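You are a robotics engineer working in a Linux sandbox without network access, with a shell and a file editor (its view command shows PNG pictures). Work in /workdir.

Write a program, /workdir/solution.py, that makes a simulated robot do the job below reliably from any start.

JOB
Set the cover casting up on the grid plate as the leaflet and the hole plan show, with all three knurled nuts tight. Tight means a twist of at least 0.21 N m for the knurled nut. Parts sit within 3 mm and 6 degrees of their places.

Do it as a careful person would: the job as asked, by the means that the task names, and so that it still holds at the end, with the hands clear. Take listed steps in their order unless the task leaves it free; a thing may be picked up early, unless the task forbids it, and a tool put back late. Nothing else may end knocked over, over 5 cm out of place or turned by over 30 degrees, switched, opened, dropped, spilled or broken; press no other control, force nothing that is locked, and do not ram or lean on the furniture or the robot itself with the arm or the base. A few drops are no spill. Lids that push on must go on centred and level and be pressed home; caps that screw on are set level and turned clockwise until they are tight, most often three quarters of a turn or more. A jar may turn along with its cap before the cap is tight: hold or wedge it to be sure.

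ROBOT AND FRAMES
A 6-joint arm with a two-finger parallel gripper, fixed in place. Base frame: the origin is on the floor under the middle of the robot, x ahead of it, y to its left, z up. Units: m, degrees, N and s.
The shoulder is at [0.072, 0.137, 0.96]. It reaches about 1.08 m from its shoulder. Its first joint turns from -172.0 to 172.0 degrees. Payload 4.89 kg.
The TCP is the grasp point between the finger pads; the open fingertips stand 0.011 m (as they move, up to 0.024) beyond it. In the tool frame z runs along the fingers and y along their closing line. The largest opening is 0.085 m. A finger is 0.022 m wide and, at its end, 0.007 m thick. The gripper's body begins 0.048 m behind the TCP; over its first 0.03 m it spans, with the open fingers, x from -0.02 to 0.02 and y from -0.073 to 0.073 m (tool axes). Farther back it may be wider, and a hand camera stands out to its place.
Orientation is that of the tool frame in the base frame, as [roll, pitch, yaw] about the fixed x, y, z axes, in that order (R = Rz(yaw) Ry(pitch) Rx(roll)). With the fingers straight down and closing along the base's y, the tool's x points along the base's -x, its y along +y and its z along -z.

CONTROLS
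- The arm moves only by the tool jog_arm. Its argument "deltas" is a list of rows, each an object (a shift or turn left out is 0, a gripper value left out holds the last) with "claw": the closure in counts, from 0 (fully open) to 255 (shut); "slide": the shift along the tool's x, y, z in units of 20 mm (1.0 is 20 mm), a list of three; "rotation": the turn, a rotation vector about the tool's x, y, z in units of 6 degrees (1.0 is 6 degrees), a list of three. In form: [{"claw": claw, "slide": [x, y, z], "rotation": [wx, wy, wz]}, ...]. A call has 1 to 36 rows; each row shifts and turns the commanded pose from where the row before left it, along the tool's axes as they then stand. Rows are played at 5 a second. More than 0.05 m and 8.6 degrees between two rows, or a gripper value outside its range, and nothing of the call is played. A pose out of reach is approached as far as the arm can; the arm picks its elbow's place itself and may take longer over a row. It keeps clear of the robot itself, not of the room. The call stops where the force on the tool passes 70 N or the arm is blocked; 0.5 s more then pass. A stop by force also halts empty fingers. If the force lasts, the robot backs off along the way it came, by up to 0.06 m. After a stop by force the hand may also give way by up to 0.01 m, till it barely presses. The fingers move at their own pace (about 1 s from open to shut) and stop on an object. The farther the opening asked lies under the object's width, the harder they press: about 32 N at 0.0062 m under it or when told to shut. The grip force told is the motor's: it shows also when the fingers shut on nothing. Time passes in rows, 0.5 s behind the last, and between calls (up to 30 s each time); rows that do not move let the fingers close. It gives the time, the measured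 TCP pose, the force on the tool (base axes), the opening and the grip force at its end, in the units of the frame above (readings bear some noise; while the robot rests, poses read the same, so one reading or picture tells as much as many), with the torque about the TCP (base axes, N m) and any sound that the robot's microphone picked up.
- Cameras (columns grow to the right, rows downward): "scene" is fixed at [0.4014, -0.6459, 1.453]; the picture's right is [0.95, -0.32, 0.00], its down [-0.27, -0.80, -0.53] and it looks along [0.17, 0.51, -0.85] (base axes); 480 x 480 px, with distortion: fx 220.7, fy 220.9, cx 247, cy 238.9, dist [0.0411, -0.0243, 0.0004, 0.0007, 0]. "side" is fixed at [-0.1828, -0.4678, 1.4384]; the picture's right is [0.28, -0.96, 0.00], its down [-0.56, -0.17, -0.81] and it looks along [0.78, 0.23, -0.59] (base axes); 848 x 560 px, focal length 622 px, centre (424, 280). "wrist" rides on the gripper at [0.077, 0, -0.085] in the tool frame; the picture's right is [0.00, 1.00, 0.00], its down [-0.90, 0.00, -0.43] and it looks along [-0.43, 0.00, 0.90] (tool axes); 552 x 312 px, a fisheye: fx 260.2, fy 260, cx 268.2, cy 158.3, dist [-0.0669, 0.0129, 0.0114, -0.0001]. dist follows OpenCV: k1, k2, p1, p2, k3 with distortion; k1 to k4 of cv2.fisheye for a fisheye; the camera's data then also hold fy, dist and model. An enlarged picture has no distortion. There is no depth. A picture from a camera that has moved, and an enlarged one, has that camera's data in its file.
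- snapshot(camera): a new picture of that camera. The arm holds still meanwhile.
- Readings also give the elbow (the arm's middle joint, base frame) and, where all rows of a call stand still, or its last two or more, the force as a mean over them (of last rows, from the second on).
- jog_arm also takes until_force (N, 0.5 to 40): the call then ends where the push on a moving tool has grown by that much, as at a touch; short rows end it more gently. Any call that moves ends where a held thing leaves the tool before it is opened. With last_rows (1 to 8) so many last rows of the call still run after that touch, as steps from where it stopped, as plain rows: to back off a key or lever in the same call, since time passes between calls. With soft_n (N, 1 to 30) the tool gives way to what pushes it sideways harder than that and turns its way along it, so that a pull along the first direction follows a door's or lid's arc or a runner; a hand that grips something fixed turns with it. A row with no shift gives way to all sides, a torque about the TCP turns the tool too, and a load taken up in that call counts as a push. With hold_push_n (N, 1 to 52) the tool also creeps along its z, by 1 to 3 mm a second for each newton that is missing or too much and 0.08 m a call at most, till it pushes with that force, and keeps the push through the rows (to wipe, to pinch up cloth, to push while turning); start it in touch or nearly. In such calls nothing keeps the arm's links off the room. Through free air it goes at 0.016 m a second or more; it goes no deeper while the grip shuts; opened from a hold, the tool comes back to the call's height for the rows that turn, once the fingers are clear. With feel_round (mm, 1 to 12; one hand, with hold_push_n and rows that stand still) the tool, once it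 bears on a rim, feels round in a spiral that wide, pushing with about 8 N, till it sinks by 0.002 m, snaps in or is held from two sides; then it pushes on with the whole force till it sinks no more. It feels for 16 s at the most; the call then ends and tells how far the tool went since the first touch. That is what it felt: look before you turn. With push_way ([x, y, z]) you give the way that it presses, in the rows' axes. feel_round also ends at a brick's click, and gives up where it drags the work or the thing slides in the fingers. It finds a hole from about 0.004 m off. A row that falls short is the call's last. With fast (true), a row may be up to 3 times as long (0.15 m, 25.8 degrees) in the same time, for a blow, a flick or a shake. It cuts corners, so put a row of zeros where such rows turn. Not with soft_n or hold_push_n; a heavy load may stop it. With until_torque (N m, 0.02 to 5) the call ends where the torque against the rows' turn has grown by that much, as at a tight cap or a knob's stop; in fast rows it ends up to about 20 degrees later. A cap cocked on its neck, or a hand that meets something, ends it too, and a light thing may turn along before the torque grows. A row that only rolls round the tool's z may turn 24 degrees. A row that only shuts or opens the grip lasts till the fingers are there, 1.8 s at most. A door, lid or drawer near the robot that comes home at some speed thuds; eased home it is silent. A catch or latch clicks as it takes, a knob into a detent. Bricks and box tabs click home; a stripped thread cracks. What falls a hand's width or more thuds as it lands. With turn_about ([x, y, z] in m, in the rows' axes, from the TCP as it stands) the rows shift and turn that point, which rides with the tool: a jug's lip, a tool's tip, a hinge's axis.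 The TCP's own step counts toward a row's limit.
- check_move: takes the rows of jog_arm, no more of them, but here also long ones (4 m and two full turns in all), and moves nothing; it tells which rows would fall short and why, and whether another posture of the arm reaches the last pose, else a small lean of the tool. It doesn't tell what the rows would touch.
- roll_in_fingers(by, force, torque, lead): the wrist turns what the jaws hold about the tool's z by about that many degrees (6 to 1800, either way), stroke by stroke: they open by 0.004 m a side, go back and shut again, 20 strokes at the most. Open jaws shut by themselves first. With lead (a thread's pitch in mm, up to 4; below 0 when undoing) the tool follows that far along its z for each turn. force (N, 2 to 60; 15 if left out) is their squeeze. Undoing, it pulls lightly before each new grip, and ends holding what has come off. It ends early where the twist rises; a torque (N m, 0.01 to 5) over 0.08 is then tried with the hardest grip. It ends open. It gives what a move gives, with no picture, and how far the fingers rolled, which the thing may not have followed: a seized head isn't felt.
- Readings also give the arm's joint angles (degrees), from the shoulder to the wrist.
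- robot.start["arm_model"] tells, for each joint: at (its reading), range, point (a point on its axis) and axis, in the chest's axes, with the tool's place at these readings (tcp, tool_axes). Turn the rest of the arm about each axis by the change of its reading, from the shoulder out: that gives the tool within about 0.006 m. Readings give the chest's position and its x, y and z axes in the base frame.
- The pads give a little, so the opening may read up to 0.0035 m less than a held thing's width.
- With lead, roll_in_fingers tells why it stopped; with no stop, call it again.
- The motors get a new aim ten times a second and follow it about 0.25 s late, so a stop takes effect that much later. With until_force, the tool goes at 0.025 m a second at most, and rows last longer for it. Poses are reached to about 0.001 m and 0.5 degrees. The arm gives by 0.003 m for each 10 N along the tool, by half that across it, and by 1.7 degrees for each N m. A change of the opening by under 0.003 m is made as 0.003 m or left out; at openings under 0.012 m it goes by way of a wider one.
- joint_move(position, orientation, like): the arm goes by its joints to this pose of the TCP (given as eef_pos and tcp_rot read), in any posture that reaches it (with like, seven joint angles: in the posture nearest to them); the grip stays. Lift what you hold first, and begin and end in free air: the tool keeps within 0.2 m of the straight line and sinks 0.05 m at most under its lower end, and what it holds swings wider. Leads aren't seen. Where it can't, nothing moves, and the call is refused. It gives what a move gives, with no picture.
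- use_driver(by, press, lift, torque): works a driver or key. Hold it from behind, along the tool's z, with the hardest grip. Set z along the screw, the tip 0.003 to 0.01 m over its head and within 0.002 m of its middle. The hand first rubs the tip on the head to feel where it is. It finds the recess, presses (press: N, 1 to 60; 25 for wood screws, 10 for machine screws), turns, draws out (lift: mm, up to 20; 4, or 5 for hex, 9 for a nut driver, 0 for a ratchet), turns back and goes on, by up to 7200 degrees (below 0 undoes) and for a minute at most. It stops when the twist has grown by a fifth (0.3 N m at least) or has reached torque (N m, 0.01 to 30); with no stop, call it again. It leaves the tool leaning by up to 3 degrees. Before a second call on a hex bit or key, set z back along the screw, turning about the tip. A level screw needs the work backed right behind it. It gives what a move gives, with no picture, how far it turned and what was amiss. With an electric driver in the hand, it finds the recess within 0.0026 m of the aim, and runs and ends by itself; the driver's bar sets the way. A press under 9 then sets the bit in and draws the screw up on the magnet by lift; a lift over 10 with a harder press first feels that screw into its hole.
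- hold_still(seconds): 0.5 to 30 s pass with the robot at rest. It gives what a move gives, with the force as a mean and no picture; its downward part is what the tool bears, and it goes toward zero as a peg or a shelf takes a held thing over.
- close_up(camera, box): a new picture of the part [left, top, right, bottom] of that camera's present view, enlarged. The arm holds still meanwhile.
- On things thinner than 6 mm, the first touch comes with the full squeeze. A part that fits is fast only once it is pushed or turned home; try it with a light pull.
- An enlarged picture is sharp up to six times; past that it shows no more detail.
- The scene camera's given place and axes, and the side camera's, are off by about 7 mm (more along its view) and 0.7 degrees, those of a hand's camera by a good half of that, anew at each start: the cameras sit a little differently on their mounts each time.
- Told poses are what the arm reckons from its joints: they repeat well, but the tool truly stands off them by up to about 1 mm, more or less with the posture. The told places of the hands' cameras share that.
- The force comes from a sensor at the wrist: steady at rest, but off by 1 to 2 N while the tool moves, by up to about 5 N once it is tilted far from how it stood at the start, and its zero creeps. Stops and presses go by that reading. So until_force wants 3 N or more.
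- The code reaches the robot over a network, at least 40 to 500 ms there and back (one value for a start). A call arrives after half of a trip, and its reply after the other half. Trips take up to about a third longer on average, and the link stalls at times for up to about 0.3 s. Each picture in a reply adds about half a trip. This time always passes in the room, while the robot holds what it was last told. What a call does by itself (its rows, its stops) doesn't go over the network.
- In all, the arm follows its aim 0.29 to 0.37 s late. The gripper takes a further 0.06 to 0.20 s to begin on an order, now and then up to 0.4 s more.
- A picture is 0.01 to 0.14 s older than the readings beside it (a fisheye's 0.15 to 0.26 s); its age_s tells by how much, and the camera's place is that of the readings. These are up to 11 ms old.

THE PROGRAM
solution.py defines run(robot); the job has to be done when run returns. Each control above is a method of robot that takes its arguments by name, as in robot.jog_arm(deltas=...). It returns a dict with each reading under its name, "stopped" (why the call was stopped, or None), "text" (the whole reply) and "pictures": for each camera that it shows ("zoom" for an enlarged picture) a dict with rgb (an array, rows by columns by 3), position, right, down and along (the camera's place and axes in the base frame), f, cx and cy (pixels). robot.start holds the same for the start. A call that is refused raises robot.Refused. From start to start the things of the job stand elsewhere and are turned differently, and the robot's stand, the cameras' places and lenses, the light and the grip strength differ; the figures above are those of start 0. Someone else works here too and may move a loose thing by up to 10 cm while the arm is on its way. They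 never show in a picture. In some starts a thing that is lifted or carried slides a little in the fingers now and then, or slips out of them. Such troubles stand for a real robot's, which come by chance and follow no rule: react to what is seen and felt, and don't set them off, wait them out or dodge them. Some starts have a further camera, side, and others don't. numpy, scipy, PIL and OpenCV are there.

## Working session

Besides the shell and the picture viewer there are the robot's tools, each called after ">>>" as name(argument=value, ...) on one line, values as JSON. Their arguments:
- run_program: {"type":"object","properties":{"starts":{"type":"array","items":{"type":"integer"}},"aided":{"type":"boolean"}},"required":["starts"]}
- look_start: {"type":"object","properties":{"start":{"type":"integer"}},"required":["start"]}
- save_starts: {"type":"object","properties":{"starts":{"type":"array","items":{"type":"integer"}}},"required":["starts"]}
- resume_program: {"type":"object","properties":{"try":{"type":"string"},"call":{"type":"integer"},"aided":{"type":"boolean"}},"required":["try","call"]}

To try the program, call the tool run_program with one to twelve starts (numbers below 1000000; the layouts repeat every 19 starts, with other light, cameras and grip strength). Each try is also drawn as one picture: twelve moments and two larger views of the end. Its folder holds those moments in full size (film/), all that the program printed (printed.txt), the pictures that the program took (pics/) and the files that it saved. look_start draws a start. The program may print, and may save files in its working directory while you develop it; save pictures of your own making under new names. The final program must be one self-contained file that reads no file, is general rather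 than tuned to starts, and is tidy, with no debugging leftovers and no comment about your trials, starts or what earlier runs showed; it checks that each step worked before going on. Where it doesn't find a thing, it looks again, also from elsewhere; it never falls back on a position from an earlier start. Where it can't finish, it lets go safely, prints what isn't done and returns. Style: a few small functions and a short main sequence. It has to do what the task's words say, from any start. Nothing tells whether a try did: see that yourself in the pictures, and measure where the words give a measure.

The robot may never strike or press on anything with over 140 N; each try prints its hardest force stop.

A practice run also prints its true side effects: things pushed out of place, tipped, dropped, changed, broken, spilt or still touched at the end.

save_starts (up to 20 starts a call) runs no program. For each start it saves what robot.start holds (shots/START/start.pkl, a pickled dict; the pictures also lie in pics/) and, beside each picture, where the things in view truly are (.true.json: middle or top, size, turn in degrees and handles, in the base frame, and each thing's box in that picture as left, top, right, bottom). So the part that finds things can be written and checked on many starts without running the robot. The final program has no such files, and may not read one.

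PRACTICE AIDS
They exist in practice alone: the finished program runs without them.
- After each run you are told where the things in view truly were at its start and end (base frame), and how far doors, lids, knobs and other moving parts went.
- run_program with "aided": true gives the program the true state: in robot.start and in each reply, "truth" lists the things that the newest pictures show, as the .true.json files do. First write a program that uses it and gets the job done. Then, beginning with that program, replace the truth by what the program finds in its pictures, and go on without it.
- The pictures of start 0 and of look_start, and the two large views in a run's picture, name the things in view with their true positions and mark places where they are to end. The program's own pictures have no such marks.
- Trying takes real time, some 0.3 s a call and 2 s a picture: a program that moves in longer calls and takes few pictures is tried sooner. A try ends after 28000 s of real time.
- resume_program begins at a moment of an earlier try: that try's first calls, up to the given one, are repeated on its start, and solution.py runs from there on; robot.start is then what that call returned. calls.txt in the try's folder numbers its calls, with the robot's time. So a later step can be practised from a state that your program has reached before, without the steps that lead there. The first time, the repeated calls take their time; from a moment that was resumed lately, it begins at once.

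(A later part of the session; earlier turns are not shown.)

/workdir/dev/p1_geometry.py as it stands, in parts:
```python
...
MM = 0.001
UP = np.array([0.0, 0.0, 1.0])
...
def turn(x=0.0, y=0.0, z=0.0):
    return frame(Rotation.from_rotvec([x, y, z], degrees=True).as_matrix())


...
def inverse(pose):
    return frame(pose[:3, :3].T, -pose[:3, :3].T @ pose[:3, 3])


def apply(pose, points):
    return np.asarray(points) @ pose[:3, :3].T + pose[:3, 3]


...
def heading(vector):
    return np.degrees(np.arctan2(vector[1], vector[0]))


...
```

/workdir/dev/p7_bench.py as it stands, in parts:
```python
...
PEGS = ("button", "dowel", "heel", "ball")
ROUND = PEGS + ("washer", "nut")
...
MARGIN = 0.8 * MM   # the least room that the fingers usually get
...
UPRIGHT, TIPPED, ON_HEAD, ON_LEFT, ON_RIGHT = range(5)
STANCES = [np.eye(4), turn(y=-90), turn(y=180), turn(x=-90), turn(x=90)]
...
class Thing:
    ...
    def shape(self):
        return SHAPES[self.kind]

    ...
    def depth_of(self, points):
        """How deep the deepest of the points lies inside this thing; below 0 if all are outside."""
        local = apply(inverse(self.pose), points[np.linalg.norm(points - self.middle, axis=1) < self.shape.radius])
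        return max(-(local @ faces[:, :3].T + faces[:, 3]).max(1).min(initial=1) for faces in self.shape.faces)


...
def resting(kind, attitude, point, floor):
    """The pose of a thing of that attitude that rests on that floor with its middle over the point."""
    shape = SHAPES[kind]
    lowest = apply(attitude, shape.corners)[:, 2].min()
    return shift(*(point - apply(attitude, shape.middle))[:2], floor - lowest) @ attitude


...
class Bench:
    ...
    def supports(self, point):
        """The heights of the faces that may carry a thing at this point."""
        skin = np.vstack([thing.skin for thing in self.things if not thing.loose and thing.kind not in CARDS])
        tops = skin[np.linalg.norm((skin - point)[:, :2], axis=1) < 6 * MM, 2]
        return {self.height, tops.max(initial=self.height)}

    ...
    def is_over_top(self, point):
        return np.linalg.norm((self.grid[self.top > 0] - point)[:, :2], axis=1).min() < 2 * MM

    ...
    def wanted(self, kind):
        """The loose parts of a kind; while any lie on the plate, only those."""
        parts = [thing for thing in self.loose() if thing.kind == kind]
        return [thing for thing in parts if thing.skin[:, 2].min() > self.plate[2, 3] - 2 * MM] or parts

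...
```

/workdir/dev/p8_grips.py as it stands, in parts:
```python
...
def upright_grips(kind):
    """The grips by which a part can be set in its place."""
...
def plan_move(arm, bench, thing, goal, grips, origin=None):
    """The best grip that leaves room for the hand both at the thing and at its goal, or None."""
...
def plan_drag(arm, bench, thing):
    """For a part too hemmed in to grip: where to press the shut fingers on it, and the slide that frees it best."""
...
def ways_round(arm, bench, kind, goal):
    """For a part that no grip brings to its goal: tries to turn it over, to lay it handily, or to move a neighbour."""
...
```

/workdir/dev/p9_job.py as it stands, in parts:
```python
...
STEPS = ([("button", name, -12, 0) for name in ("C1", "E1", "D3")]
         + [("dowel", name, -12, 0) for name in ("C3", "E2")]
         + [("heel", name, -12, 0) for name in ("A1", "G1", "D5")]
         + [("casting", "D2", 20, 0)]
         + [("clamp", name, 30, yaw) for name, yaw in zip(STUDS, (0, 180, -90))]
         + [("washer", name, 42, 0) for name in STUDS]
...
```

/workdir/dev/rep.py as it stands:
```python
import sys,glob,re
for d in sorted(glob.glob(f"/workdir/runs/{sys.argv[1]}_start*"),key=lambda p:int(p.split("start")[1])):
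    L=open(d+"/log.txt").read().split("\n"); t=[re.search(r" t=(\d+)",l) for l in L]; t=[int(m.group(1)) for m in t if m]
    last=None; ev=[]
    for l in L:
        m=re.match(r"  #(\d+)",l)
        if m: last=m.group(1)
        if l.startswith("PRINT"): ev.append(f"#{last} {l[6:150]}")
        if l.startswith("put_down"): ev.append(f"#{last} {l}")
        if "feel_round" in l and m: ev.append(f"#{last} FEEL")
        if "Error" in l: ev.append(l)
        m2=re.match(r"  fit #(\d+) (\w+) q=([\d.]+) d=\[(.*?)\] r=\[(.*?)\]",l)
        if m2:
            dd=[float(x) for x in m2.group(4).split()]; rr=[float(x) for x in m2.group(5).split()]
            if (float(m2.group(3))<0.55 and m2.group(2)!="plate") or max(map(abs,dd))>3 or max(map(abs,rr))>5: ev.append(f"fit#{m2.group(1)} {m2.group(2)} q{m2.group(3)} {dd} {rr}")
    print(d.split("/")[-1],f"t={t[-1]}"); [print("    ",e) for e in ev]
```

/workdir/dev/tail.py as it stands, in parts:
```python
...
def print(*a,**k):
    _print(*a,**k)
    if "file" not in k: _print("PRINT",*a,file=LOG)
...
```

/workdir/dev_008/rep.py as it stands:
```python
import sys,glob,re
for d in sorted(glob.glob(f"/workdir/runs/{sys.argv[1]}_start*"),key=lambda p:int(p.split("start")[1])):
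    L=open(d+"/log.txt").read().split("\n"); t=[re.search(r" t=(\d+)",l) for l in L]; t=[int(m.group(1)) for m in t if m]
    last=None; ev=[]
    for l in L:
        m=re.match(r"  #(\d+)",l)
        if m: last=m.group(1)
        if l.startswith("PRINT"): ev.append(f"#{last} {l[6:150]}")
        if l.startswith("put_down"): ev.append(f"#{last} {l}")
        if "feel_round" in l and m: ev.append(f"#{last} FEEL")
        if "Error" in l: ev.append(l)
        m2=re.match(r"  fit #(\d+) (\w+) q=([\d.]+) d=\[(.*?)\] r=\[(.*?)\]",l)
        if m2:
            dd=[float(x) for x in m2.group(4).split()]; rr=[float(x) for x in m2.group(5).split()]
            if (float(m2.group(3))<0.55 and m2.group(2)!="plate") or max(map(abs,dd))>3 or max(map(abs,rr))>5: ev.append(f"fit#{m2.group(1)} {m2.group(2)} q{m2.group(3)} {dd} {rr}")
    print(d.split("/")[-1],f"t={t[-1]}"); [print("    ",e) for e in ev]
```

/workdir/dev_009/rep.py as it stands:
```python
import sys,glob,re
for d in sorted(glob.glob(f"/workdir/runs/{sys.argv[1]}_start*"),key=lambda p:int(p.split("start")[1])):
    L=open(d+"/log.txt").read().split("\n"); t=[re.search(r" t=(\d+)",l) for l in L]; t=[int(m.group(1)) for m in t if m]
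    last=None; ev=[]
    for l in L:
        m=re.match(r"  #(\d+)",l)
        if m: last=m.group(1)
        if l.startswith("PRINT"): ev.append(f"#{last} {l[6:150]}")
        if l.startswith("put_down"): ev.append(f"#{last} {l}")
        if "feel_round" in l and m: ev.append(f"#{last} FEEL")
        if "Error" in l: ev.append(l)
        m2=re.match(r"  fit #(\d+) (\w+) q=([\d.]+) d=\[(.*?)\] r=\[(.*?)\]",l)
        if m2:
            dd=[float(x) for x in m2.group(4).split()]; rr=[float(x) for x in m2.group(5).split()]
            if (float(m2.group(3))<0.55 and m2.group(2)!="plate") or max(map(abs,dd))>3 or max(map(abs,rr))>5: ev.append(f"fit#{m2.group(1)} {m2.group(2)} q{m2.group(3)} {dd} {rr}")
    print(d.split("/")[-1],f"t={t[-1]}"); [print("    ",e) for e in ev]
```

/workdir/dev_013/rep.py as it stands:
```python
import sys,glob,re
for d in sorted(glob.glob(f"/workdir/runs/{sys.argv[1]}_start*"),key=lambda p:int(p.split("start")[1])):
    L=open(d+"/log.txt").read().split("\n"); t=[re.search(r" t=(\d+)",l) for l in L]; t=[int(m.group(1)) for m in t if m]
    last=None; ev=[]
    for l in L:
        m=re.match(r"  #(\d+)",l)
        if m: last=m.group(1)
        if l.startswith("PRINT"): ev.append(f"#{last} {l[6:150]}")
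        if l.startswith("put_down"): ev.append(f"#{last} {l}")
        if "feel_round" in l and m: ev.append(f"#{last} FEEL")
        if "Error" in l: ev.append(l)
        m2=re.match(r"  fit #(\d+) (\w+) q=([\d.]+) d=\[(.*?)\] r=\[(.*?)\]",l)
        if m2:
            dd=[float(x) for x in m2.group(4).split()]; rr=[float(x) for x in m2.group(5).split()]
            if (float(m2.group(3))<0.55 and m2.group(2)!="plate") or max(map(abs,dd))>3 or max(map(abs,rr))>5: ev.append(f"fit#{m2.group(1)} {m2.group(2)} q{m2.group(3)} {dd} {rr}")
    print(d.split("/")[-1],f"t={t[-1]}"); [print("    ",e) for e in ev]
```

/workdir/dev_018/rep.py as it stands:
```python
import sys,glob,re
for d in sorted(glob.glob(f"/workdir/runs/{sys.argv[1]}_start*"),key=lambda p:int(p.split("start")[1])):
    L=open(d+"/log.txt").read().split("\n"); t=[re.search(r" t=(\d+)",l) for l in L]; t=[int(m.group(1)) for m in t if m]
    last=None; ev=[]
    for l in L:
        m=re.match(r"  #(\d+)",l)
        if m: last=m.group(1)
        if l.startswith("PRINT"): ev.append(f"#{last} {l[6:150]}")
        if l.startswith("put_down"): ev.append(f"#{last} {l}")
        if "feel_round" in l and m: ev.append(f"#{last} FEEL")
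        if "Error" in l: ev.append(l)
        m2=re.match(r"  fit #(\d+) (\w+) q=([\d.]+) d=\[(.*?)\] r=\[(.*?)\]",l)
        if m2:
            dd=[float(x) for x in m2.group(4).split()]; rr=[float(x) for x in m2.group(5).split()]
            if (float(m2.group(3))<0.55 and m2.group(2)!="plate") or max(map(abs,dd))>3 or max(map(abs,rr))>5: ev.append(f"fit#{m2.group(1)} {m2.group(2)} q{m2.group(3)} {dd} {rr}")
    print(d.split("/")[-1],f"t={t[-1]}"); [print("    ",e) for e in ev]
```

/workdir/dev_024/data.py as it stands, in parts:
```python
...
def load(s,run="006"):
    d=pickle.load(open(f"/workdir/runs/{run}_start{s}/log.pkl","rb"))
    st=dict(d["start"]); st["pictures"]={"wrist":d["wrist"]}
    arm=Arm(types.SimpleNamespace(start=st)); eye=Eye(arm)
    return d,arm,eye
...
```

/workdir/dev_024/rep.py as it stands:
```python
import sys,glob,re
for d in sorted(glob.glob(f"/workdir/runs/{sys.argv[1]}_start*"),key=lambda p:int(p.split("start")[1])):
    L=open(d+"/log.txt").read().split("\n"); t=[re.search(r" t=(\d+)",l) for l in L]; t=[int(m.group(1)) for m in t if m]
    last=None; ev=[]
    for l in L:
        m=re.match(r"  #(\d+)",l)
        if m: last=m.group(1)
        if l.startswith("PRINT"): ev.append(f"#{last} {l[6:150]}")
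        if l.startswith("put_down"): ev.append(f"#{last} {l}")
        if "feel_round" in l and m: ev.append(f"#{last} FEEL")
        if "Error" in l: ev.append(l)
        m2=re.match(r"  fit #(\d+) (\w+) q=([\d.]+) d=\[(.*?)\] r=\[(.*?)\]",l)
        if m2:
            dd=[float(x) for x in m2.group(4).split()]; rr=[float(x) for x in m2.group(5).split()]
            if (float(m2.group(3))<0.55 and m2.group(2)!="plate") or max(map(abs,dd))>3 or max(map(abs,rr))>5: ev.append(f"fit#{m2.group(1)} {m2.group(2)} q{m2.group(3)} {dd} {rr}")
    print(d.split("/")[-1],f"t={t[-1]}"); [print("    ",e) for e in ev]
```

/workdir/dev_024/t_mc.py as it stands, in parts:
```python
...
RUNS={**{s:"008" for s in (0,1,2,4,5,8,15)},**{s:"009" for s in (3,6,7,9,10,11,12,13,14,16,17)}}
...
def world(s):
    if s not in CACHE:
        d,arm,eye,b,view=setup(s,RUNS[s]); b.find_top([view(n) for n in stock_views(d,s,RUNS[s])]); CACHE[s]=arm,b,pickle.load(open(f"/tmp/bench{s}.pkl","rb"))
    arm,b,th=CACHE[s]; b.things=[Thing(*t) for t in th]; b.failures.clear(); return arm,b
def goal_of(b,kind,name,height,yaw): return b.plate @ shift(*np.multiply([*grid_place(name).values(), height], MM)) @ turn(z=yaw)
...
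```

```bash
cd /workdir/dev; python3 rep.py 026 | grep -v FEEL | cut -c1-130 | awk '/start(53|55|57|72|103)/{p=1;print;next} /start/{p=0} p'; grep -n "install ======== ball" -A400 ../runs/026_start103/log.txt | grep -v "jog_arm" | cut -c1-200 | head -60; ls ../runs/026_start103/ ../runs/026_start103/film | grep -v fit | tr '\n' ' '
```

```text
026_start53 t=1602
     #41 button at E1: the fingers did not get round it
     fit#43 button q0.09 [-0.6, -3.9, 0.0] [0.0, 0.0, -0.0]
     #77 put_down at [-76. 170.   9.]
     fit#85 button q0.67 [-2.6, 0.3, 0.3] [5.9, 1.4, 0.2]
     fit#95 button q0.93 [1.5, -1.4, 0.4] [-0.1, -6.0, -0.0]
     #166 put_down at [-178.  164.    8.]
     #195 casting at D2: stopped in row 4: the held thing left the tool; the commanded pose is now the measured one
     fit#197 casting q0.13 [-0.3, -0.6, 0.2] [-0.0, 0.0, 2.5]
     fit#247 clamp q0.69 [-0.5, 1.2, 4.2] [0.1, -1.2, -0.1]
     #274 washer at B1: stopped in row 9: the held thing left the tool; the commanded pose is now the measured one
     fit#276 washer q0.24 [-0.6, 2.1, -0.3] [0.0, 0.0, 0.0]
     #356 nut at F1: stopped in row 13: the held thing left the tool; the commanded pose is now the measured one
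     fit#358 nut q0.04 [1.5, -1.6, 0.0] [0.0, 0.0, 0.0]
     #377 nut at F1: it slipped from the fingers
     fit#379 nut q0.11 [3.5, 2.5, 0.1] [0.0, -0.0, -0.0]
     fit#409 nut q0.53 [0.8, 2.8, 0.2] [10.1, -2.9, 1.7]
     #416 put_down at [210. -32.   6.]
     fit#424 nut q0.45 [-4.3, 3.5, -0.3] [-0.2, 2.0, -8.4]
     #428 nut at D4: it slipped from the fingers
     fit#430 nut q0.06 [3.1, -1.2, 0.0] [0.0, 0.0, 0.0]
     #473 The casting is set up and its three nuts are tight.
026_start55 t=1452
     #57 button at D3: it slipped from the fingers
     fit#59 button q0.09 [1.1, -3.8, 0.0] [0.0, 0.0, 0.0]
     #78 put_down at [-283.  140.    8.]
     #106 dowel at C3: stopped in row 10: the held thing left the tool; the commanded pose is now the measured one
     fit#108 dowel q0.00 [0.0, 0.0, 0.0] [0.0, 0.0, 0.0]
     #302 nut at B1: stopped in row 11: the held thing left the tool; the commanded pose is now the measured one
     fit#304 nut q0.05 [0.7, -2.8, 0.0] [0.0, -0.0, 0.0]
     #357 put_down at [210. -52.   9.]
     fit#365 nut q0.67 [0.9, 0.3, -0.2] [-6.6, -1.1, 2.3]
     #369 put_down at [213. -37.   4.]
     #399 ball at G5: stopped in row 7: the held thing left the tool; the commanded pose is now the measured one
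     fit#401 ball q0.10 [-0.9, -0.7, 0.0] [0.0, 0.0, -0.0]
     #420 put_down at [220. -60.   1.]
     #421 ball at G5: stopped in row 5: the held thing left the tool; the commanded pose is now the measured one
     fit#423 ball q0.08 [-0.4, -0.6, 0.0] [0.0, -0.0, 0.0]
     #447 The casting is set up and its three nuts are tight.
026_start57 t=1307
     fit#86 dowel q0.26 [-0.7, -3.1, -0.0] [0.0, 0.0, 0.0]
     #85 dowel at E2: the dowel is not where it was
     fit#88 dowel q0.00 [0.0, 0.0, 0.0] [0.0, 0.0, 0.0]
     fit#103 dowel q0.26 [-3.1, -0.2, 0.0] [0.0, -0.0, -0.0]
     #102 dowel at E2: the dowel is not where it was
     fit#105 dowel q0.00 [0.0, 0.0, 0.0] [0.0, 0.0, 0.0]
     #336 The casting is set up and its three nuts are tight.
026_start72 t=1479
     #130 put_down at [190. 136.   7.]
     #143 heel at D5: stopped in row 5: the held thing left the tool; the commanded pose is now the measured one
     fit#145 heel q0.04 [-1.2, -1.9, 0.0] [-0.0, 0.0, 0.0]
     #164 put_down at [-177.  160.    6.]
     #165 heel at D5: stopped in row 9: the held thing left the tool; the commanded pose is now the measured one
     fit#167 heel q0.06 [4.0, -0.4, 0.0] [-0.0, -0.0, 0.0]
     fit#180 heel q1.00 [0.3, 2.6, -0.1] [5.2, 2.4, 0.4]
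     #184 put_down at [-177.  160.    6.]
     fit#285 washer q0.53 [1.7, 1.4, -0.6] [-0.5, -1.8, 0.0]
     #329 nut at F1: stopped in row 16: the held thing left the tool; the commanded pose is now the measured one
     fit#331 nut q0.04 [-1.2, -3.3, 0.0] [0.0, -0.0, 0.0]
     fit#346 nut q0.45 [-0.4, 1.6, -0.3] [0.0, 0.0, -0.0]
     #370 put_down at [192.  50.   5.]
     fit#379 nut q0.65 [-2.1, -2.2, 0.1] [5.3, 3.6, -0.3]
     #383 put_down at [206.  37.   4.]
     #419 The casting is set up and its three nuts are tight.
026_start103 t=1493
     fit#57 button q0.97 [-0.1, -0.4, -0.0] [-2.2, 5.1, -0.4]
     fit#117 heel q0.53 [-0.2, 0.3, -0.0] [0.0, 0.0, -0.0]
     fit#259 nut q0.49 [0.6, -0.2, -0.7] [-0.0, -0.0, -0.0]
     #300 put_down at [214. -60.   4.]
     #313 ball at G5: stopped in row 19: the held thing left the tool; the commanded pose is now the measured one
     fit#315 ball q0.08 [-0.9, -0.8, 0.0] [0.0, 0.0, -0.0]
     #326 ball at G5: the ball could not be brought to hand
     fit#329 ball q0.08 [-0.9, -0.1, 0.0] [0.0, 0.0, 0.0]
     #338 ball at G5: no ball was found
     fit#341 ball q0.09 [-0.8, -0.7, 0.0] [0.0, 0.0, -0.0]
     #352 ball at G5: the ball could not be brought to hand
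     fit#355 ball q0.08 [-0.6, -0.3, 0.0] [0.0, -0.0, 0.0]
     #364 ball at G5: the ball could not be brought to hand
     fit#367 ball q0.08 [-0.6, -0.2, 0.0] [0.0, 0.0, -0.0]
     #378 ball at G5: the ball could not be brought to hand
     fit#381 ball q0.08 [0.5, -0.1, 0.0] [0.0, 0.0, 0.0]
     #390 ball at G5: no ball was found
     #390 Stopped: ball at G5 did not work out. Not done: ball at G5
419:install ======== ball [120.  80.  14.] attempt 0
420-pick ball at [-155.  -31.  -13.] cost 13.0 lean 6/0
423-  fit #296 ball q=0.80 d=[ 0.2  0.6 -0. ] r=[ 1.6  2.7 -1.3]
424-  rivals [(0, 0.16), (1, 0.81), (1, 0.52)]
429-put_down at [214. -60.   4.]
435-pick ball at [220. -60. -13.] cost 5.7 lean 35/55
438-  fit #308 ball q=0.91 d=[0.9 0.5 0.1] r=[-0.3 -0.2 -1.5]
439-  rivals [(0, 0.2), (1, 0.93), (1, 0.91)]
444-line_up to [120.  80. -12.]
446-  TROUBLE in line_up : stopped in row 19: the held thing left the tool; the commanded pose is now the measured one
447-  TROUBLE in install : stopped in row 19: the held thing left the tool; the commanded pose is now the measured one
448-PRINT ball at G5: stopped in row 19: the held thing left the tool; the commanded pose is now the measured one
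449:install ======== ball [120.  80.  14.] attempt 1
450-free_hand 
451-is_home 
453-  fit #315 ball q=0.08 d=[-0.9 -0.8  0. ] r=[ 0.  0. -0.]
460-stock: sheet[193. 268.] plan[-261.  287.] rack[-300.  -25.] holder[ 345. -100.] ball[105. -63.]L
461-drag_free ('ball',)
462-drag_free ('ball',)
463-drag_free ('ball',)
464-drag_free ('ball',)
465-drag_free ('ball',)
466-drag_free ('ball',)
467-drag_free ('ball',)
468-drag_free ('ball',)
469-  TROUBLE in install : the ball could not be brought to hand
470-PRINT ball at G5: the ball could not be brought to hand
471:install ======== ball [120.  80.  14.] attempt 2
472-free_hand 
473-is_home 
475-  fit #329 ball q=0.08 d=[-0.9 -0.1  0. ] r=[0. 0. 0.]
481-stock: sheet[193. 268.] plan[-261.  287.] rack[-300.  -25.] holder[ 345. -100.]
482-  TROUBLE in install : no ball was found
483-PRINT ball at G5: no ball was found
484:install ======== ball [120.  80.  14.] attempt 3
485-free_hand 
486-is_home 
488-  fit #341 ball q=0.09 d=[-0.8 -0.7  0. ] r=[ 0.  0. -0.]
495-stock: sheet[193. 268.] plan[-261.  287.] rack[-300.  -25.] holder[ 345. -100.] ball[106. -62.]L
496-drag_free ('ball',)
497-drag_free ('ball',)
498-drag_free ('ball',)
499-drag_free ('ball',)
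500-drag_free ('ball',)
501-drag_free ('ball',)
502-drag_free ('ball',)
503-drag_free ('ball',)
504-  TROUBLE in install : the ball could not be brought to hand
505-PRINT ball at G5: the ball could not be brought to hand
506:install ======== ball [120.  80.  14.] attempt 4
507-free_hand 
508-is_home 
510-  fit #355 ball q=0.08 d=[-0.6 -0.3  0. ] r=[ 0. -0.  0.]
516-stock: sheet[193. 268.] plan[-261.  287.] rack[-300.  -25.] holder[ 345. -100.] ball[105. -63.]L
517-drag_free ('ball',)
518-drag_free ('ball',)
519-drag_free ('ball',)
520-drag_free ('ball',)
521-drag_free ('ball',)
522-drag_free ('ball',)
../runs/026_start103/: calls.txt film film.png log.pkl log.txt pics printed.txt solution.py stock016.jpg stock317.jpg stock331.jpg stock343.jpg stock357.jpg stock369.jpg stock383.jpg  ../runs/026_start103/film: 00_0s.png 01_47s.png 02_106s.png 03_159s.png 04_228s.png 05_286s.png 06_398s.png 07_498s.png 08_747s.png 09_1147s.png 10_1303s.png 11_1493s.png 
```

View /workdir/runs/026_start103/stock317.jpg

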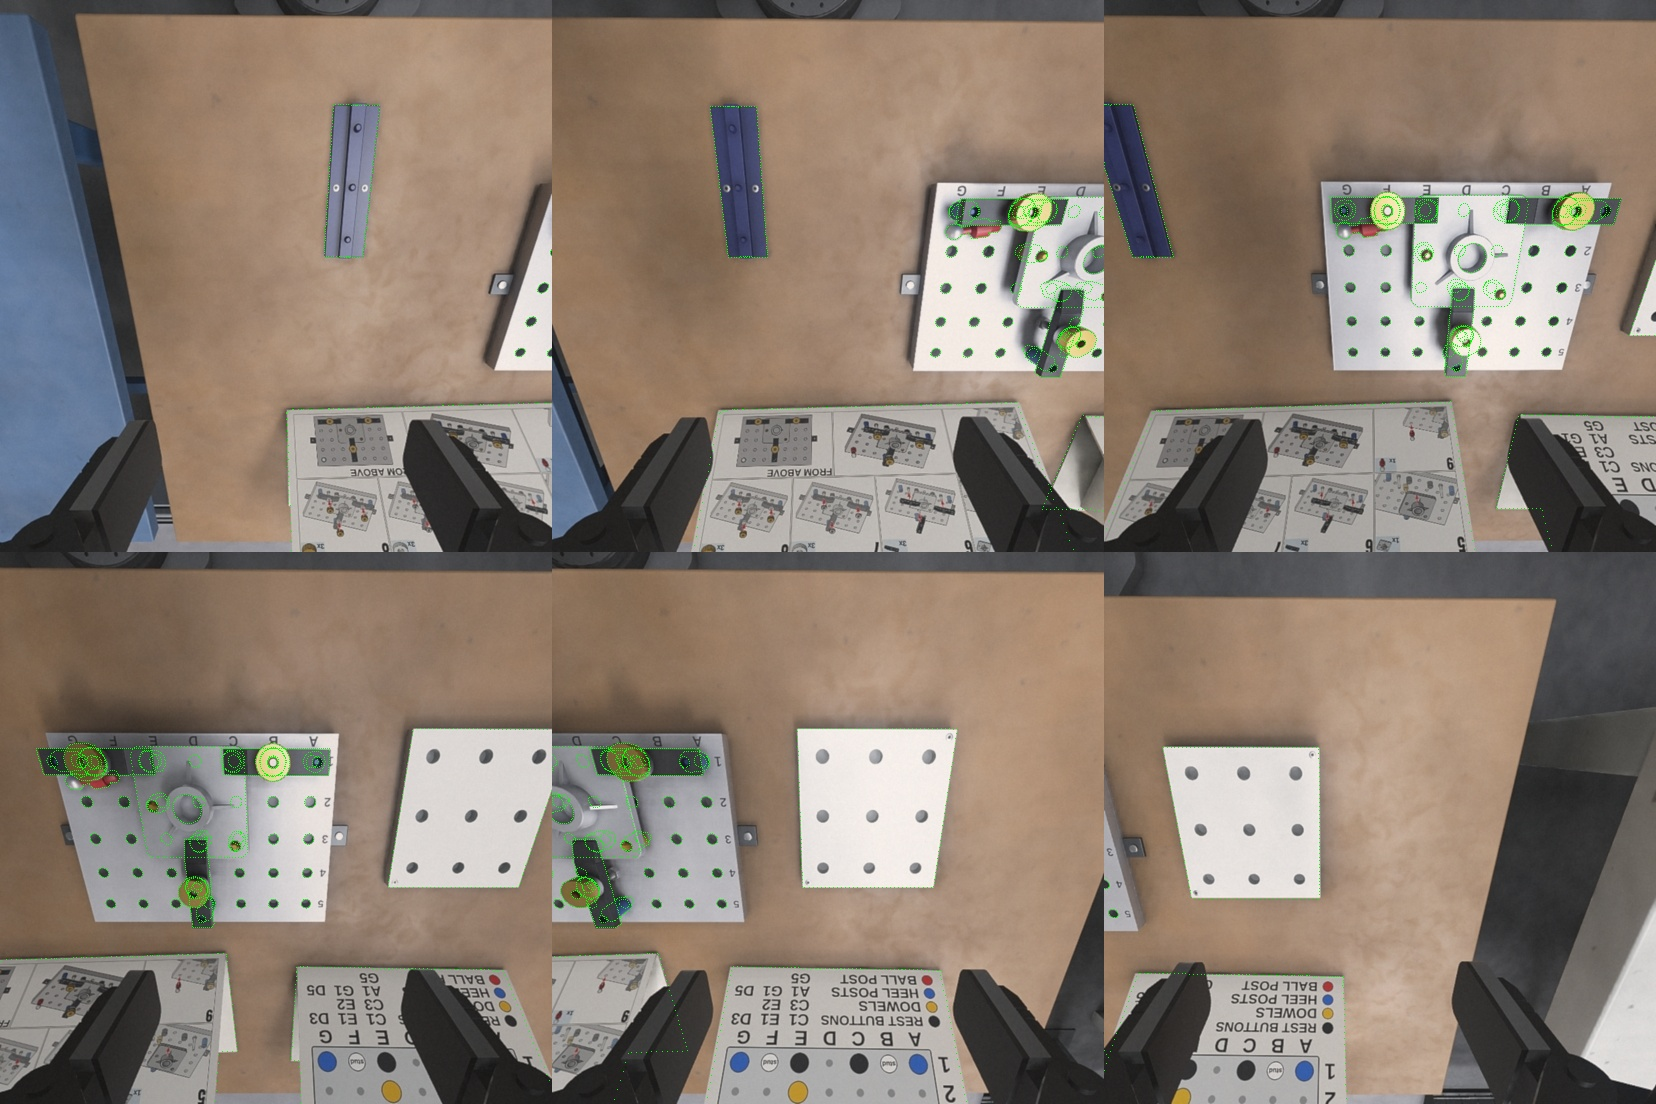

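```bash
cd /workdir/dev; cat t_mc.py; cat x_resume.py x_go.py; sed -n 443,446p ../runs/026_start103/log.txt | cut -c1-200
```

```text
import os,sys,time
os.environ["OMP_NUM_THREADS"]="1"; os.environ["OPENBLAS_NUM_THREADS"]="1"
exec(open("data.py").read())
RUNS={**{s:"008" for s in (0,1,2,4,5,8,15)},**{s:"009" for s in (3,6,7,9,10,11,12,13,14,16,17)}}
CACHE={}
def world(s):
    if s not in CACHE:
        d,arm,eye,b,view=setup(s,RUNS[s]); b.find_top([view(n) for n in stock_views(d,s,RUNS[s])]); CACHE[s]=arm,b,pickle.load(open(f"/tmp/bench{s}.pkl","rb"))
    arm,b,th=CACHE[s]; b.things=[Thing(*t) for t in th]; b.failures.clear(); return arm,b
def goal_of(b,kind,name,height,yaw): return b.plate @ shift(*np.multiply([*grid_place(name).values(), height], MM)) @ turn(z=yaw)
def scene(seed):
    rng=np.random.default_rng(seed); s=list(RUNS)[seed%18]; arm,b=world(s); k=rng.integers(len(STEPS))
    for st in STEPS[:k]:
        c=b.wanted(st[0]); t=c[rng.integers(len(c))]; t.pose=goal_of(b,*st); t.loose=False
    kind=STEPS[k][0]; goal=goal_of(b,*STEPS[k]); c=b.wanted(kind); t=c[rng.integers(len(c))]
    mode=rng.choice(["moved","dropped"]); home=t.middle; others=[o for o in b.things if o is not t]
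    tilts=[t.stance] if mode=="moved" else {"button":[1,1,1,0,2],"nut":[0,1,2],"washer":[0,1],"clamp":[0,2,3,4]}.get(kind,[1] if kind in PEGS else [0])
    for _ in range(300):
        p=home+(goal[:3,3]-home)*(rng.random()**2 if mode=="dropped" else 0); a=rng.random()*360
        p=p+turn(z=a)[:3,0]*(rng.uniform(0.03,0.1) if mode=="moved" else rng.random()**2*0.15*(1 if kind in PEGS+("nut",) else 0.2))
        local=apply(inverse(b.plate),p); onplate=abs(local[0])<0.14 and abs(local[1])<0.1
        if onplate and mode=="moved": continue
        i=np.linalg.norm((b.grid-p)[...,:2],axis=2).argmin()
        if not b.top.ravel()[i]: continue
        floor=max(b.supports(p)); floor=floor if any(abs(floor-b.height-h)<0.002 for h in (0,0.018,0.022,0.052)) else b.height
        t.pose=resting(kind,turn(z=rng.random()*360)@STANCES[rng.choice(tilts)],p,floor)
        if all(o.depth_of(t.skin)<(0.3*MM if mode=="dropped" or o.kind=="rack" else -8*MM) and t.depth_of(o.skin[np.linalg.norm(o.skin-t.middle,axis=1)<0.2] if o.kind not in CARDS and np.linalg.norm(o.middle-t.middle)<0.2 else o.skin[:1])<0.3*MM for o in others): break
    else: return None
    for o in c:
        if o is not t: o.kind_=o.kind; b.things.remove(o)
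    return s,arm,b,t,goal,mode,floor-b.height
def one(seed):
    sc=scene(seed)
    if sc is None: return None
    s,arm,b,t,goal,mode,fl=sc; t0=time.time(); where=np.round(apply(inverse(b.plate),t.middle)*1000); tilt=int(t.stance); moves=[]; r=np.linalg.norm((t.middle-arm.shoulder)[:2])
    ok=False
    for _ in range(5):
        if plan_move(arm,b,t,goal,upright_grips(t.kind)): ok=True; break
        plan=next(filter(None,ways_round(arm,b,t.kind,goal)),None)
        if plan is None: break
        plan.thing.pose=plan.put@inverse(plan.grip.pose); moves.append(plan.thing.kind)
    return seed,s,t.kind,str(mode),tilt,where,round(fl*1000),round(r,2),ok,moves,round(time.time()-t0,1)
if __name__=="__main__":
    import multiprocessing as mp,collections
    with mp.Pool(2) as p: R=[r for r in p.map(one,eval(sys.argv[1]),4) if r]
    S=collections.defaultdict(list)
    for r in R: S[r[2],r[3],r[4]].append(r)
    for k in sorted(S): print(k,len(S[k]),"fail",sum(not r[8] for r in S[k]),"shifted",sum(len(r[9])>0 for r in S[k]),"max t",max(r[10] for r in S[k]))
    for r in R:
        if not r[8]: print(r)

def resumed(robot, name, things=None):
    import types
    d=pickle.load(open(f"/workdir/runs/{name}/log.pkl","rb")); st=dict(d["start"]); st["pictures"]={"wrist":d["wrist"]}
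    rec=Rec(robot); now=robot.start; rec.start=st; job=Job(rec); job.arm.reading=now; rec.last=now
    job.eye.correction=d["correction"]; job.eye.balance=d["balance"]; job.bench=Bench(d["things"][0][1],job.eye)
    job.bench.things=[Thing(*t) for t in (things or d["things"])]; job.bench.note_screens()
    return job,rec,d

def run(robot):
    import glob
    def gap(name):
        ts=[float(l.split()[1]) for l in open(f"/workdir/runs/{name}/calls.txt") if l.split()[0].isdigit() and int(l.split()[0])==RESUME[name]]
        return abs(ts[0]-robot.start["t"])
    name=min(RESUME,key=gap); job,rec,d=resumed(robot,name); print(name)
    try:
        job.bench.take_stock(job.overview(1),lost=STEPS[sum(not t.loose and t.kind in PARTS for t in job.bench.things)][0])
        done=sum(not t.loose and t.kind in PARTS for t in job.bench.things)
        for st in STEPS[done:done+1]: job.install(*st)
        print("done")
    except Exception: say(traceback.format_exc()); print(traceback.format_exc()[-600:])
    pickle.dump(dict(pics=rec.pics,fits=FITS,start=d["start"],wrist=d["wrist"],correction=d["correction"],balance=d["balance"],things=[(t.kind,t.pose,t.loose) for t in job.bench.things]),open("log.pkl","wb"))
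RESUME={"018_start6":71,"018_start15":204}
  #312 t=1240 jog_arm rows=6  pos=[0.4356, -0.3207, 0.7976] F=[-0.3, 1.1, 0.5] T=[-0.07, 0.08, -0.02] w=0.0172 g=32.9 stop=None
line_up to [120.  80. -12.]
  #313 t=1245 jog_arm rows=25  pos=[0.558, -0.3579, 0.8717] F=[0.5, 1.6, -0.3] T=[-0.17, 0.02, -0.05] w=0.0 g=26.2 stop=stopped in row 19: the held thing left the tool; the commanded pose is now the m
  TROUBLE in line_up : stopped in row 19: the held thing left the tool; the commanded pose is now the measured one
```

```bash
cd /workdir/dev; ls /tmp/bench*.pkl | wc -l; cat > t_mc2.py <<'EOF'
import os,sys,time
os.environ["OMP_NUM_THREADS"]="1"; os.environ["OPENBLAS_NUM_THREADS"]="1"
exec(open("t_mc.py").read().split("def scene")[0])
def free(t,others):
    sk=t.skin
    return all(o.depth_of(sk)<0.3*MM for o in others if np.linalg.norm(o.middle-t.middle)<o.shape.radius+t.shape.radius)
def scene(seed):
    rng=np.random.default_rng(seed); s=list(RUNS)[seed%18]; arm,b=world(s); k=rng.integers(len(STEPS)); b.margin=MARGIN
    for st in STEPS[:k]:
        c=b.wanted(st[0]); t=c[rng.integers(len(c))]; t.pose=goal_of(b,*st); t.loose=False
    kind=STEPS[k][0]; goal=goal_of(b,*STEPS[k]); c=b.wanted(kind); t=c[rng.integers(len(c))]
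    home=t.middle; others=[o for o in b.things if o is not t]
    tilts={"button":[1,1,1,0,2],"nut":[0,1,1,2],"washer":[0,0,1],"clamp":[0,0,2,3,4]}.get(kind,[1] if kind in PEGS else [0])
    def floor_at(p):
        l=apply(inverse(b.plate),p)
        if abs(l[0])<0.145 and abs(l[1])<0.105: return b.height+0.022
        f=max(b.supports(p)); return f if abs(f-b.height-0.018)<0.002 else b.height
    for _ in range(300):
        p=home+(goal[:3,3]-home)*rng.random()+turn(z=rng.random()*360)[:3,0]*rng.random()*0.03
        att=turn(z=rng.random()*360)@STANCES[rng.choice(tilts)]
        t.pose=resting(kind,att,p,floor_at(p))
        if free(t,others): break
    else: return None
    if kind in ROUND and t.stance==TIPPED:
        way=np.cross(att[:3,2],UP)*rng.choice([-1,1])
        for _ in range(int(rng.exponential(50)/1.5)):
            old=t.pose; q=p+way*1.5*MM
            if floor_at(q)<floor_at(p): q=q+way*0.03
            t.pose=resting(kind,att,q,floor_at(q))
            if floor_at(q)>floor_at(p) or not free(t,others) or not b.is_over_top(q): t.pose=old; break
            p=q
    for o in c:
        if o is not t: b.things.remove(o)
    return s,arm,b,t,goal,floor_at(p)-b.height,k
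def solve(arm,b,t,goal):
    moves=[]
    for _ in range(8):
        if plan_move(arm,b,t,goal,upright_grips(t.kind)): return True,moves
        plan=next(filter(None,ways_round(arm,b,t.kind,goal)),None)
        if plan: plan.thing.pose=plan.put@inverse(plan.grip.pose); moves.append(plan.thing.kind); continue
        plan=plan_drag(arm,b,t)
        if plan: t.pose=plan[1]@t.pose; moves.append("DRAG"); continue
        if b.margin<MARGIN: break
        b.margin/=16; moves.append("TIGHT")
    return False,moves
def one(seed):
    sc=scene(seed)
    if sc is None: return None
    s,arm,b,t,goal,fl,k=sc; t0=time.time(); where=np.round(apply(inverse(b.plate),t.middle)*1000); tilt=int(t.stance); r=np.linalg.norm((t.middle-arm.shoulder)[:2])
    ax=round(heading((inverse(b.plate)@t.pose)[:3,0 if t.kind=="clamp" else 2]))
    ok,moves=solve(arm,b,t,goal)
    return seed,s,t.kind,int(k),tilt,where,ax,round(fl*1000),round(float(r),2),ok,moves,round(time.time()-t0,1)
if __name__=="__main__":
    import multiprocessing as mp,collections
    with mp.Pool(2) as p: R=[r for r in p.map(one,eval(sys.argv[1]),2) if r]
    S=collections.defaultdict(list)
    for r in R: S[r[2],r[4]].append(r)
    for k in sorted(S): print(k,len(S[k]),"fail",sum(not r[9] for r in S[k]),"drag",sum("DRAG" in r[10] for r in S[k]),"max t",max(r[11] for r in S[k]))
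    for r in R:
        if not r[9]: print(*r)
    print("failed",[r[0] for r in R if not r[9]],"dragged",[r[0] for r in R if "DRAG" in r[10]])
EOF
time timeout 570 python3 t_mc2.py "range(240)"
```

```text
19
real	9m30.028s
user	0m0.823s
sys	0m0.298s
```

```bash
cd /workdir/dev; pkill -f t_mc2; cat > /tmp/prof.py <<'EOF'
import sys; sys.argv=["x"]
exec(open("/workdir/dev/t_mc2.py").read().split('if __name__')[0])
for seed in range(8):
    t0=time.time(); sc=scene(seed); t1=time.time(); r=one(seed); print(round(t1-t0,1),r,flush=True)
EOF
timeout 300 python3 /tmp/prof.py
```

```text
2.6 (0, 0, 'nut', 16, 1, array([137., -38.,  14.]), -68, 22, 0.6, True, ['nut', 'nut'], 9.0)
0.8 (1, 1, 'casting', 8, 0, array([233., -36.,  -6.]), -123, 0, 0.58, True, [], 0.1)
0.8 (2, 2, 'nut', 15, 1, array([  78., -159.,   -8.]), -168, 0, 0.46, True, ['nut'], 2.4)
4.2 (3, 4, 'nut', 15, 1, array([204., 165.,  -7.]), -4, 0, 0.83, True, ['nut', 'nut'], 4.2)
0.5 (4, 5, 'washer', 13, 0, array([248., -88., -19.]), 13, 0, 0.48, True, [], 0.8)
0.6 (5, 8, 'washer', 12, 0, array([182., -94., -19.]), -2, 0, 0.48, True, [], 0.6)
0.9 (6, 15, 'casting', 8, 0, array([126.,  11.,  16.]), -83, 22, 0.72, True, [], 0.1)
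0.5 (7, 3, 'nut', 17, 2, array([420., 163., -13.]), -65, 0, 0.87, True, ['nut', 'nut'], 9.9)
```

```bash
cd /workdir/dev; time python3 t_mc2.py "range(400)" > /tmp/mc_a.txt 2>&1; cat /tmp/mc_a.txt
```

```text
Still running in the background as job /tmp/bash_jobs.1000/566d589c016b (pid 8398).
```

```bash
cat /tmp/mc_a.txt
```

```text
('ball', 1) 21 fail 4 drag 1 max t 43.5
('button', 0) 13 fail 0 drag 0 max t 2.7
('button', 1) 35 fail 1 drag 1 max t 21.7
('button', 2) 16 fail 0 drag 0 max t 83.6
('casting', 0) 22 fail 0 drag 0 max t 0.2
('clamp', 0) 24 fail 2 drag 0 max t 18.8
('clamp', 2) 12 fail 0 drag 0 max t 13.2
('clamp', 3) 15 fail 0 drag 0 max t 10.1
('clamp', 4) 15 fail 0 drag 0 max t 6.6
('dowel', 1) 30 fail 0 drag 2 max t 9.8
('heel', 1) 63 fail 1 drag 2 max t 31.6
('nut', 0) 15 fail 3 drag 0 max t 51.7
('nut', 1) 29 fail 1 drag 0 max t 11.2
('nut', 2) 15 fail 1 drag 0 max t 34.7
('washer', 0) 48 fail 7 drag 1 max t 40.3
('washer', 1) 27 fail 3 drag 1 max t 20.3
15 14 nut 17 0 [ 63. -17.   9.] -164 22 0.61 False ['TIGHT'] 51.7
75 4 washer 12 0 [-91. -62.   3.] -144 22 0.65 False ['TIGHT'] 40.3
78 15 washer 13 1 [ 88. -62.  12.] -149 22 0.65 False ['TIGHT'] 15.7
153 7 washer 13 0 [  94. -101.    3.] 27 22 0.51 False ['TIGHT'] 36.9
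171 7 nut 15 0 [-23. -62.   9.] 27 22 0.57 False ['TIGHT'] 32.6
173 10 nut 15 0 [-46. -49.   9.] -43 22 0.64 False ['TIGHT'] 28.6
193 12 washer 12 0 [ 14. -51.   3.] -18 22 0.58 False ['ball', 'TIGHT'] 25.8
216 0 ball 18 1 [-74. -68.   9.] 176 22 0.66 False ['TIGHT'] 6.9
220 5 nut 15 2 [  5. -71.   9.] -167 22 0.52 False ['ball', 'TIGHT'] 24.2
222 15 heel 7 1 [-111.  -63.    9.] 155 22 0.7 False ['TIGHT'] 6.6
242 6 washer 14 0 [26. 14.  3.] 3 22 0.81 False ['TIGHT'] 21.5
244 9 ball 18 1 [37.  9.  9.] -125 22 0.58 False ['TIGHT'] 14.3
249 14 washer 13 1 [100. -87.  12.] 19 22 0.54 False ['TIGHT'] 5.5
252 0 nut 16 1 [ 97. -71.  14.] 139 22 0.58 False ['TIGHT'] 6.6
271 1 ball 18 1 [ -6. 126. -13.] 139 0 0.76 False ['TIGHT'] 5.5
296 6 button 1 1 [-435.  -11.  -11.] 90 0 1.02 False ['TIGHT'] 3.0
334 9 clamp 11 0 [ 22. -12.   6.] -118 22 0.56 False ['TIGHT'] 7.6
361 1 washer 13 1 [  53. -103.   12.] 107 22 0.52 False ['TIGHT'] 13.0
373 12 clamp 11 0 [ 63. -12.   6.] -53 22 0.61 False ['TIGHT'] 18.8
378 0 washer 12 0 [-12. -69.   3.] -87 22 0.63 False ['TIGHT'] 23.1
390 11 washer 12 0 [ 56. -61.   3.] -105 22 0.64 False ['TIGHT'] 16.7
396 0 washer 12 0 [106. -97.   3.] -87 22 0.55 False ['TIGHT'] 13.4
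399 4 ball 18 1 [  4. -79.   9.] 9 22 0.6 False ['TIGHT'] 2.3
failed [15, 75, 78, 153, 171, 173, 193, 216, 220, 222, 242, 244, 249, 252, 271, 296, 334, 361, 373, 378, 390, 396, 399] dragged [55, 104, 210, 275, 301, 331, 347, 376]
```

```bash
cd /workdir/dev; grep -n "install ======== dowel \[ 40" -A70 ../runs/026_start57/log.txt | grep -v "jog_arm" | cut -c1-330 | head -40; python3 -c "
import cv2,numpy as np
d='../runs/026_start57/'
import glob
fs=[d+'fit086.jpg',d+'fit103.jpg']+[f for f in sorted(glob.glob(d+'fit1*.jpg')) if 110<int(f[-7:-4])<122][:1]
print(fs); cv2.imwrite('../v/a.jpg',np.hstack([cv2.imread(f) for f in fs]))"
```

```text
102:install ======== dowel [ 40. -40.  12.] attempt 0
103-pick dowel at [-452.   63.    2.] cost 4.2 lean 35/35
106-  fit #86 dowel q=0.26 d=[-0.7 -3.1 -0. ] r=[0. 0. 0.]
107-  rivals [(0, 0.24), (1, 0.15), (1, 0.16)]
108-  TROUBLE in pick : the dowel is not where it was
109-  TROUBLE in install : the dowel is not where it was
110-PRINT dowel at E2: the dowel is not where it was
111:install ======== dowel [ 40. -40.  12.] attempt 1
112-free_hand 
113-is_home 
115-  fit #88 dowel q=0.00 d=[0. 0. 0.] r=[0. 0. 0.]
122-stock: sheet[160. 258.] plan[-239.  291.] rack[-300.  -25.] holder[ 345. -100.] casting[469.  55.] washer[ 344. -150.] washer[344. -50.] washer[344. -99.] clamp[287. -15.] clamp[ 175. -132.] clamp[355.  74.] nut[ 431. -116.] dowel[-452.   63.] nut[ 247. -169.] nut[193.   3.] heel[-243.  127.] heel[-331.  140.] heel[-258. -18
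123-pick dowel at [-452.   63.    2.] cost 4.2 lean 35/35
126-  fit #103 dowel q=0.26 d=[-3.1 -0.2  0. ] r=[ 0. -0. -0.]
127-  rivals [(0, 0.26), (1, 0.32), (1, 0.32)]
128-  TROUBLE in pick : the dowel is not where it was
129-  TROUBLE in install : the dowel is not where it was
130-PRINT dowel at E2: the dowel is not where it was
131:install ======== dowel [ 40. -40.  12.] attempt 2
132-free_hand 
133-is_home 
135-  fit #105 dowel q=0.00 d=[0. 0. 0.] r=[0. 0. 0.]
141-stock: sheet[160. 258.] plan[-239.  291.] rack[-300.  -25.] holder[ 345. -100.] casting[470.  55.] washer[ 345. -150.] washer[345. -99.] washer[345. -50.] clamp[288. -14.] clamp[ 175. -132.] clamp[355.  75.] nut[ 431. -116.] nut[ 247. -169.] dowel[-453.   63.] nut[193.   3.] heel[-259. -180.] heel[-331.  140.] heel[-243.  12
142-pick dowel at [-453.   63.    2.] cost 4.3 lean 35/35
145-  fit #118 dowel q=1.00 d=[ 0.3  0.2 -0.2] r=[ 0. -0.  0.]
146-  rivals [(0, 1.0), (1, 0.36), (1, 0.38)]
151-line_up to [ 40. -40. -12.]
154-  fit #125 dowel q=0.89 d=[1.5 0.  0.8] r=[ 0.5 -0.4 -0. ]
155-  fit #125 plate q=1.00 d=[ 0.2 -0.1  0.1] r=[-0.  0. -0.]
156-seat home [ 0.6701 -0.2106  0.7919]
161-is_home 
162-  fit #130 dowel q=1.00 d=[ 0.5  0.1 -0. ] r=[ 0.  0. -0.]
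163-install ======== heel [-120.  -80.   12.] attempt 0
164-pick heel at [-259. -180.    2.] cost 0.3 lean 0/0
166-  fit #132 heel q=0.69 d=[-0.7 -0.3  0.1] r=[ 0.   0.1 -0. ]
167-  rivals [(0, 0.69), (1, 0.26), (1, 0.3)]
172-line_up to [-120.  -80.  -12.]
175-  fit #139 heel q=0.78 d=[-0.  -0.5  0.1] r=[0.7 0.7 0. ]
176-  fit #139 plate q=1.00 d=[-0.2 -0.1  0. ] r=[ 0. -0. -0.]
177-seat home [ 0.7394 -0.0733  0.7962]
['../runs/026_start57/fit086.jpg', '../runs/026_start57/fit103.jpg', '../runs/026_start57/fit118.jpg']
```

View /workdir/v/a.jpg

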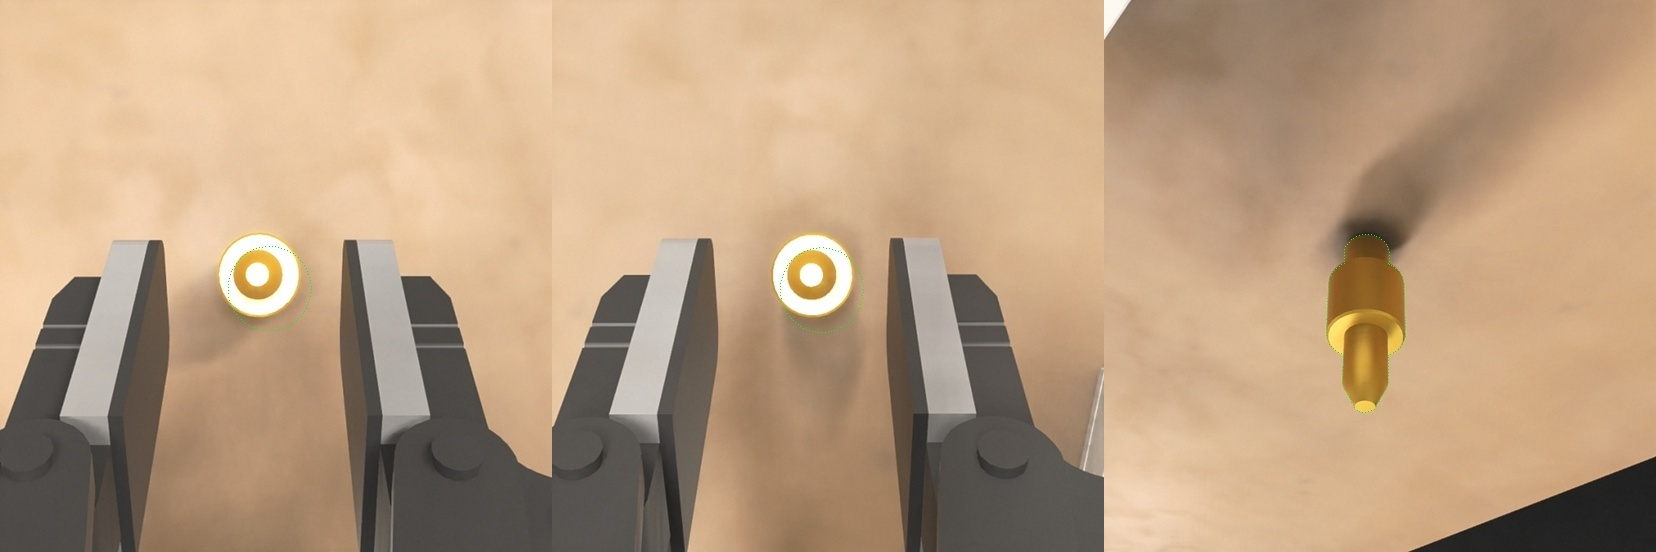

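```bash
cd /workdir/dev; cat > t_low.py <<'EOF'
import pickle,glob,cv2,numpy as np,collections,sys
rows=[];S=collections.defaultdict(list)
for d in sorted(glob.glob("/workdir/runs/02[56]_start*")):
    D=pickle.load(open(d+"/log.pkl","rb")); pics={p[0]:p[1] for p in D["pics"]}
    log=open(d+"/log.txt").read()
    for n,kind,pose,slack,search,axes,p,q,stage,things in D["fits"]:
        if kind=="plate" or (stage=="is_home" and q<0.25): continue
        S[stage,kind].append(q)
        if q<0.56: rows.append((round(q,2),d.split("/")[-1],n,kind,stage,pics[n]["rgb"]))
for k in sorted(S): print(k,len(S[k]),np.round(np.percentile(S[k],[0,5,50]),2))
rows.sort(key=lambda r:r[0]); ims=[]
for q,d,n,kind,stage,rgb in rows[:24]:
    im=cv2.resize(rgb[...,::-1].copy(),(260,260)); cv2.putText(im,f"{d[9:]}#{n} {kind} {stage} {q}",(2,14),0,0.42,(0,0,255),1); ims.append(im)
ims+= [np.zeros_like(ims[0])]*(-len(ims)%6)
cv2.imwrite("/workdir/v/a.jpg",np.vstack([np.hstack(ims[i:i+6]) for i in range(0,len(ims),6)])); print(len(rows))
EOF
python3 t_low.py
```

```text
('is_home', 'ball') 23 [0.74 0.8  0.98]
('is_home', 'button') 72 [0.57 0.67 0.83]
('is_home', 'casting') 24 [0.77 0.79 0.84]
('is_home', 'clamp') 72 [0.82 0.85 0.9 ]
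('is_home', 'dowel') 49 [0.35 0.76 0.96]
('is_home', 'heel') 72 [0.92 0.95 1.  ]
('is_home', 'nut') 72 [0.49 0.65 0.73]
('is_home', 'washer') 72 [0.55 0.7  0.81]
('line_up', 'ball') 23 [0.73 0.74 0.89]
('line_up', 'button') 72 [0.73 0.79 0.9 ]
('line_up', 'casting') 24 [0.75 0.79 0.86]
('line_up', 'clamp') 72 [0.69 0.76 0.91]
('line_up', 'dowel') 48 [0.45 0.67 0.86]
('line_up', 'heel') 72 [0.64 0.7  0.84]
('line_up', 'nut') 72 [0.62 0.76 0.87]
('line_up', 'washer') 72 [0.53 0.62 0.71]
('pick', 'ball') 31 [0.7  0.77 0.93]
('pick', 'button') 84 [0.58 0.67 0.8 ]
('pick', 'casting') 25 [0.9  0.91 0.97]
('pick', 'clamp') 74 [0.86 0.89 0.98]
('pick', 'dowel') 53 [0.26 0.71 0.94]
('pick', 'heel') 79 [0.53 0.59 0.74]
('pick', 'nut') 89 [0.45 0.67 0.87]
('pick', 'washer') 75 [0.5  0.69 0.92]
15
```

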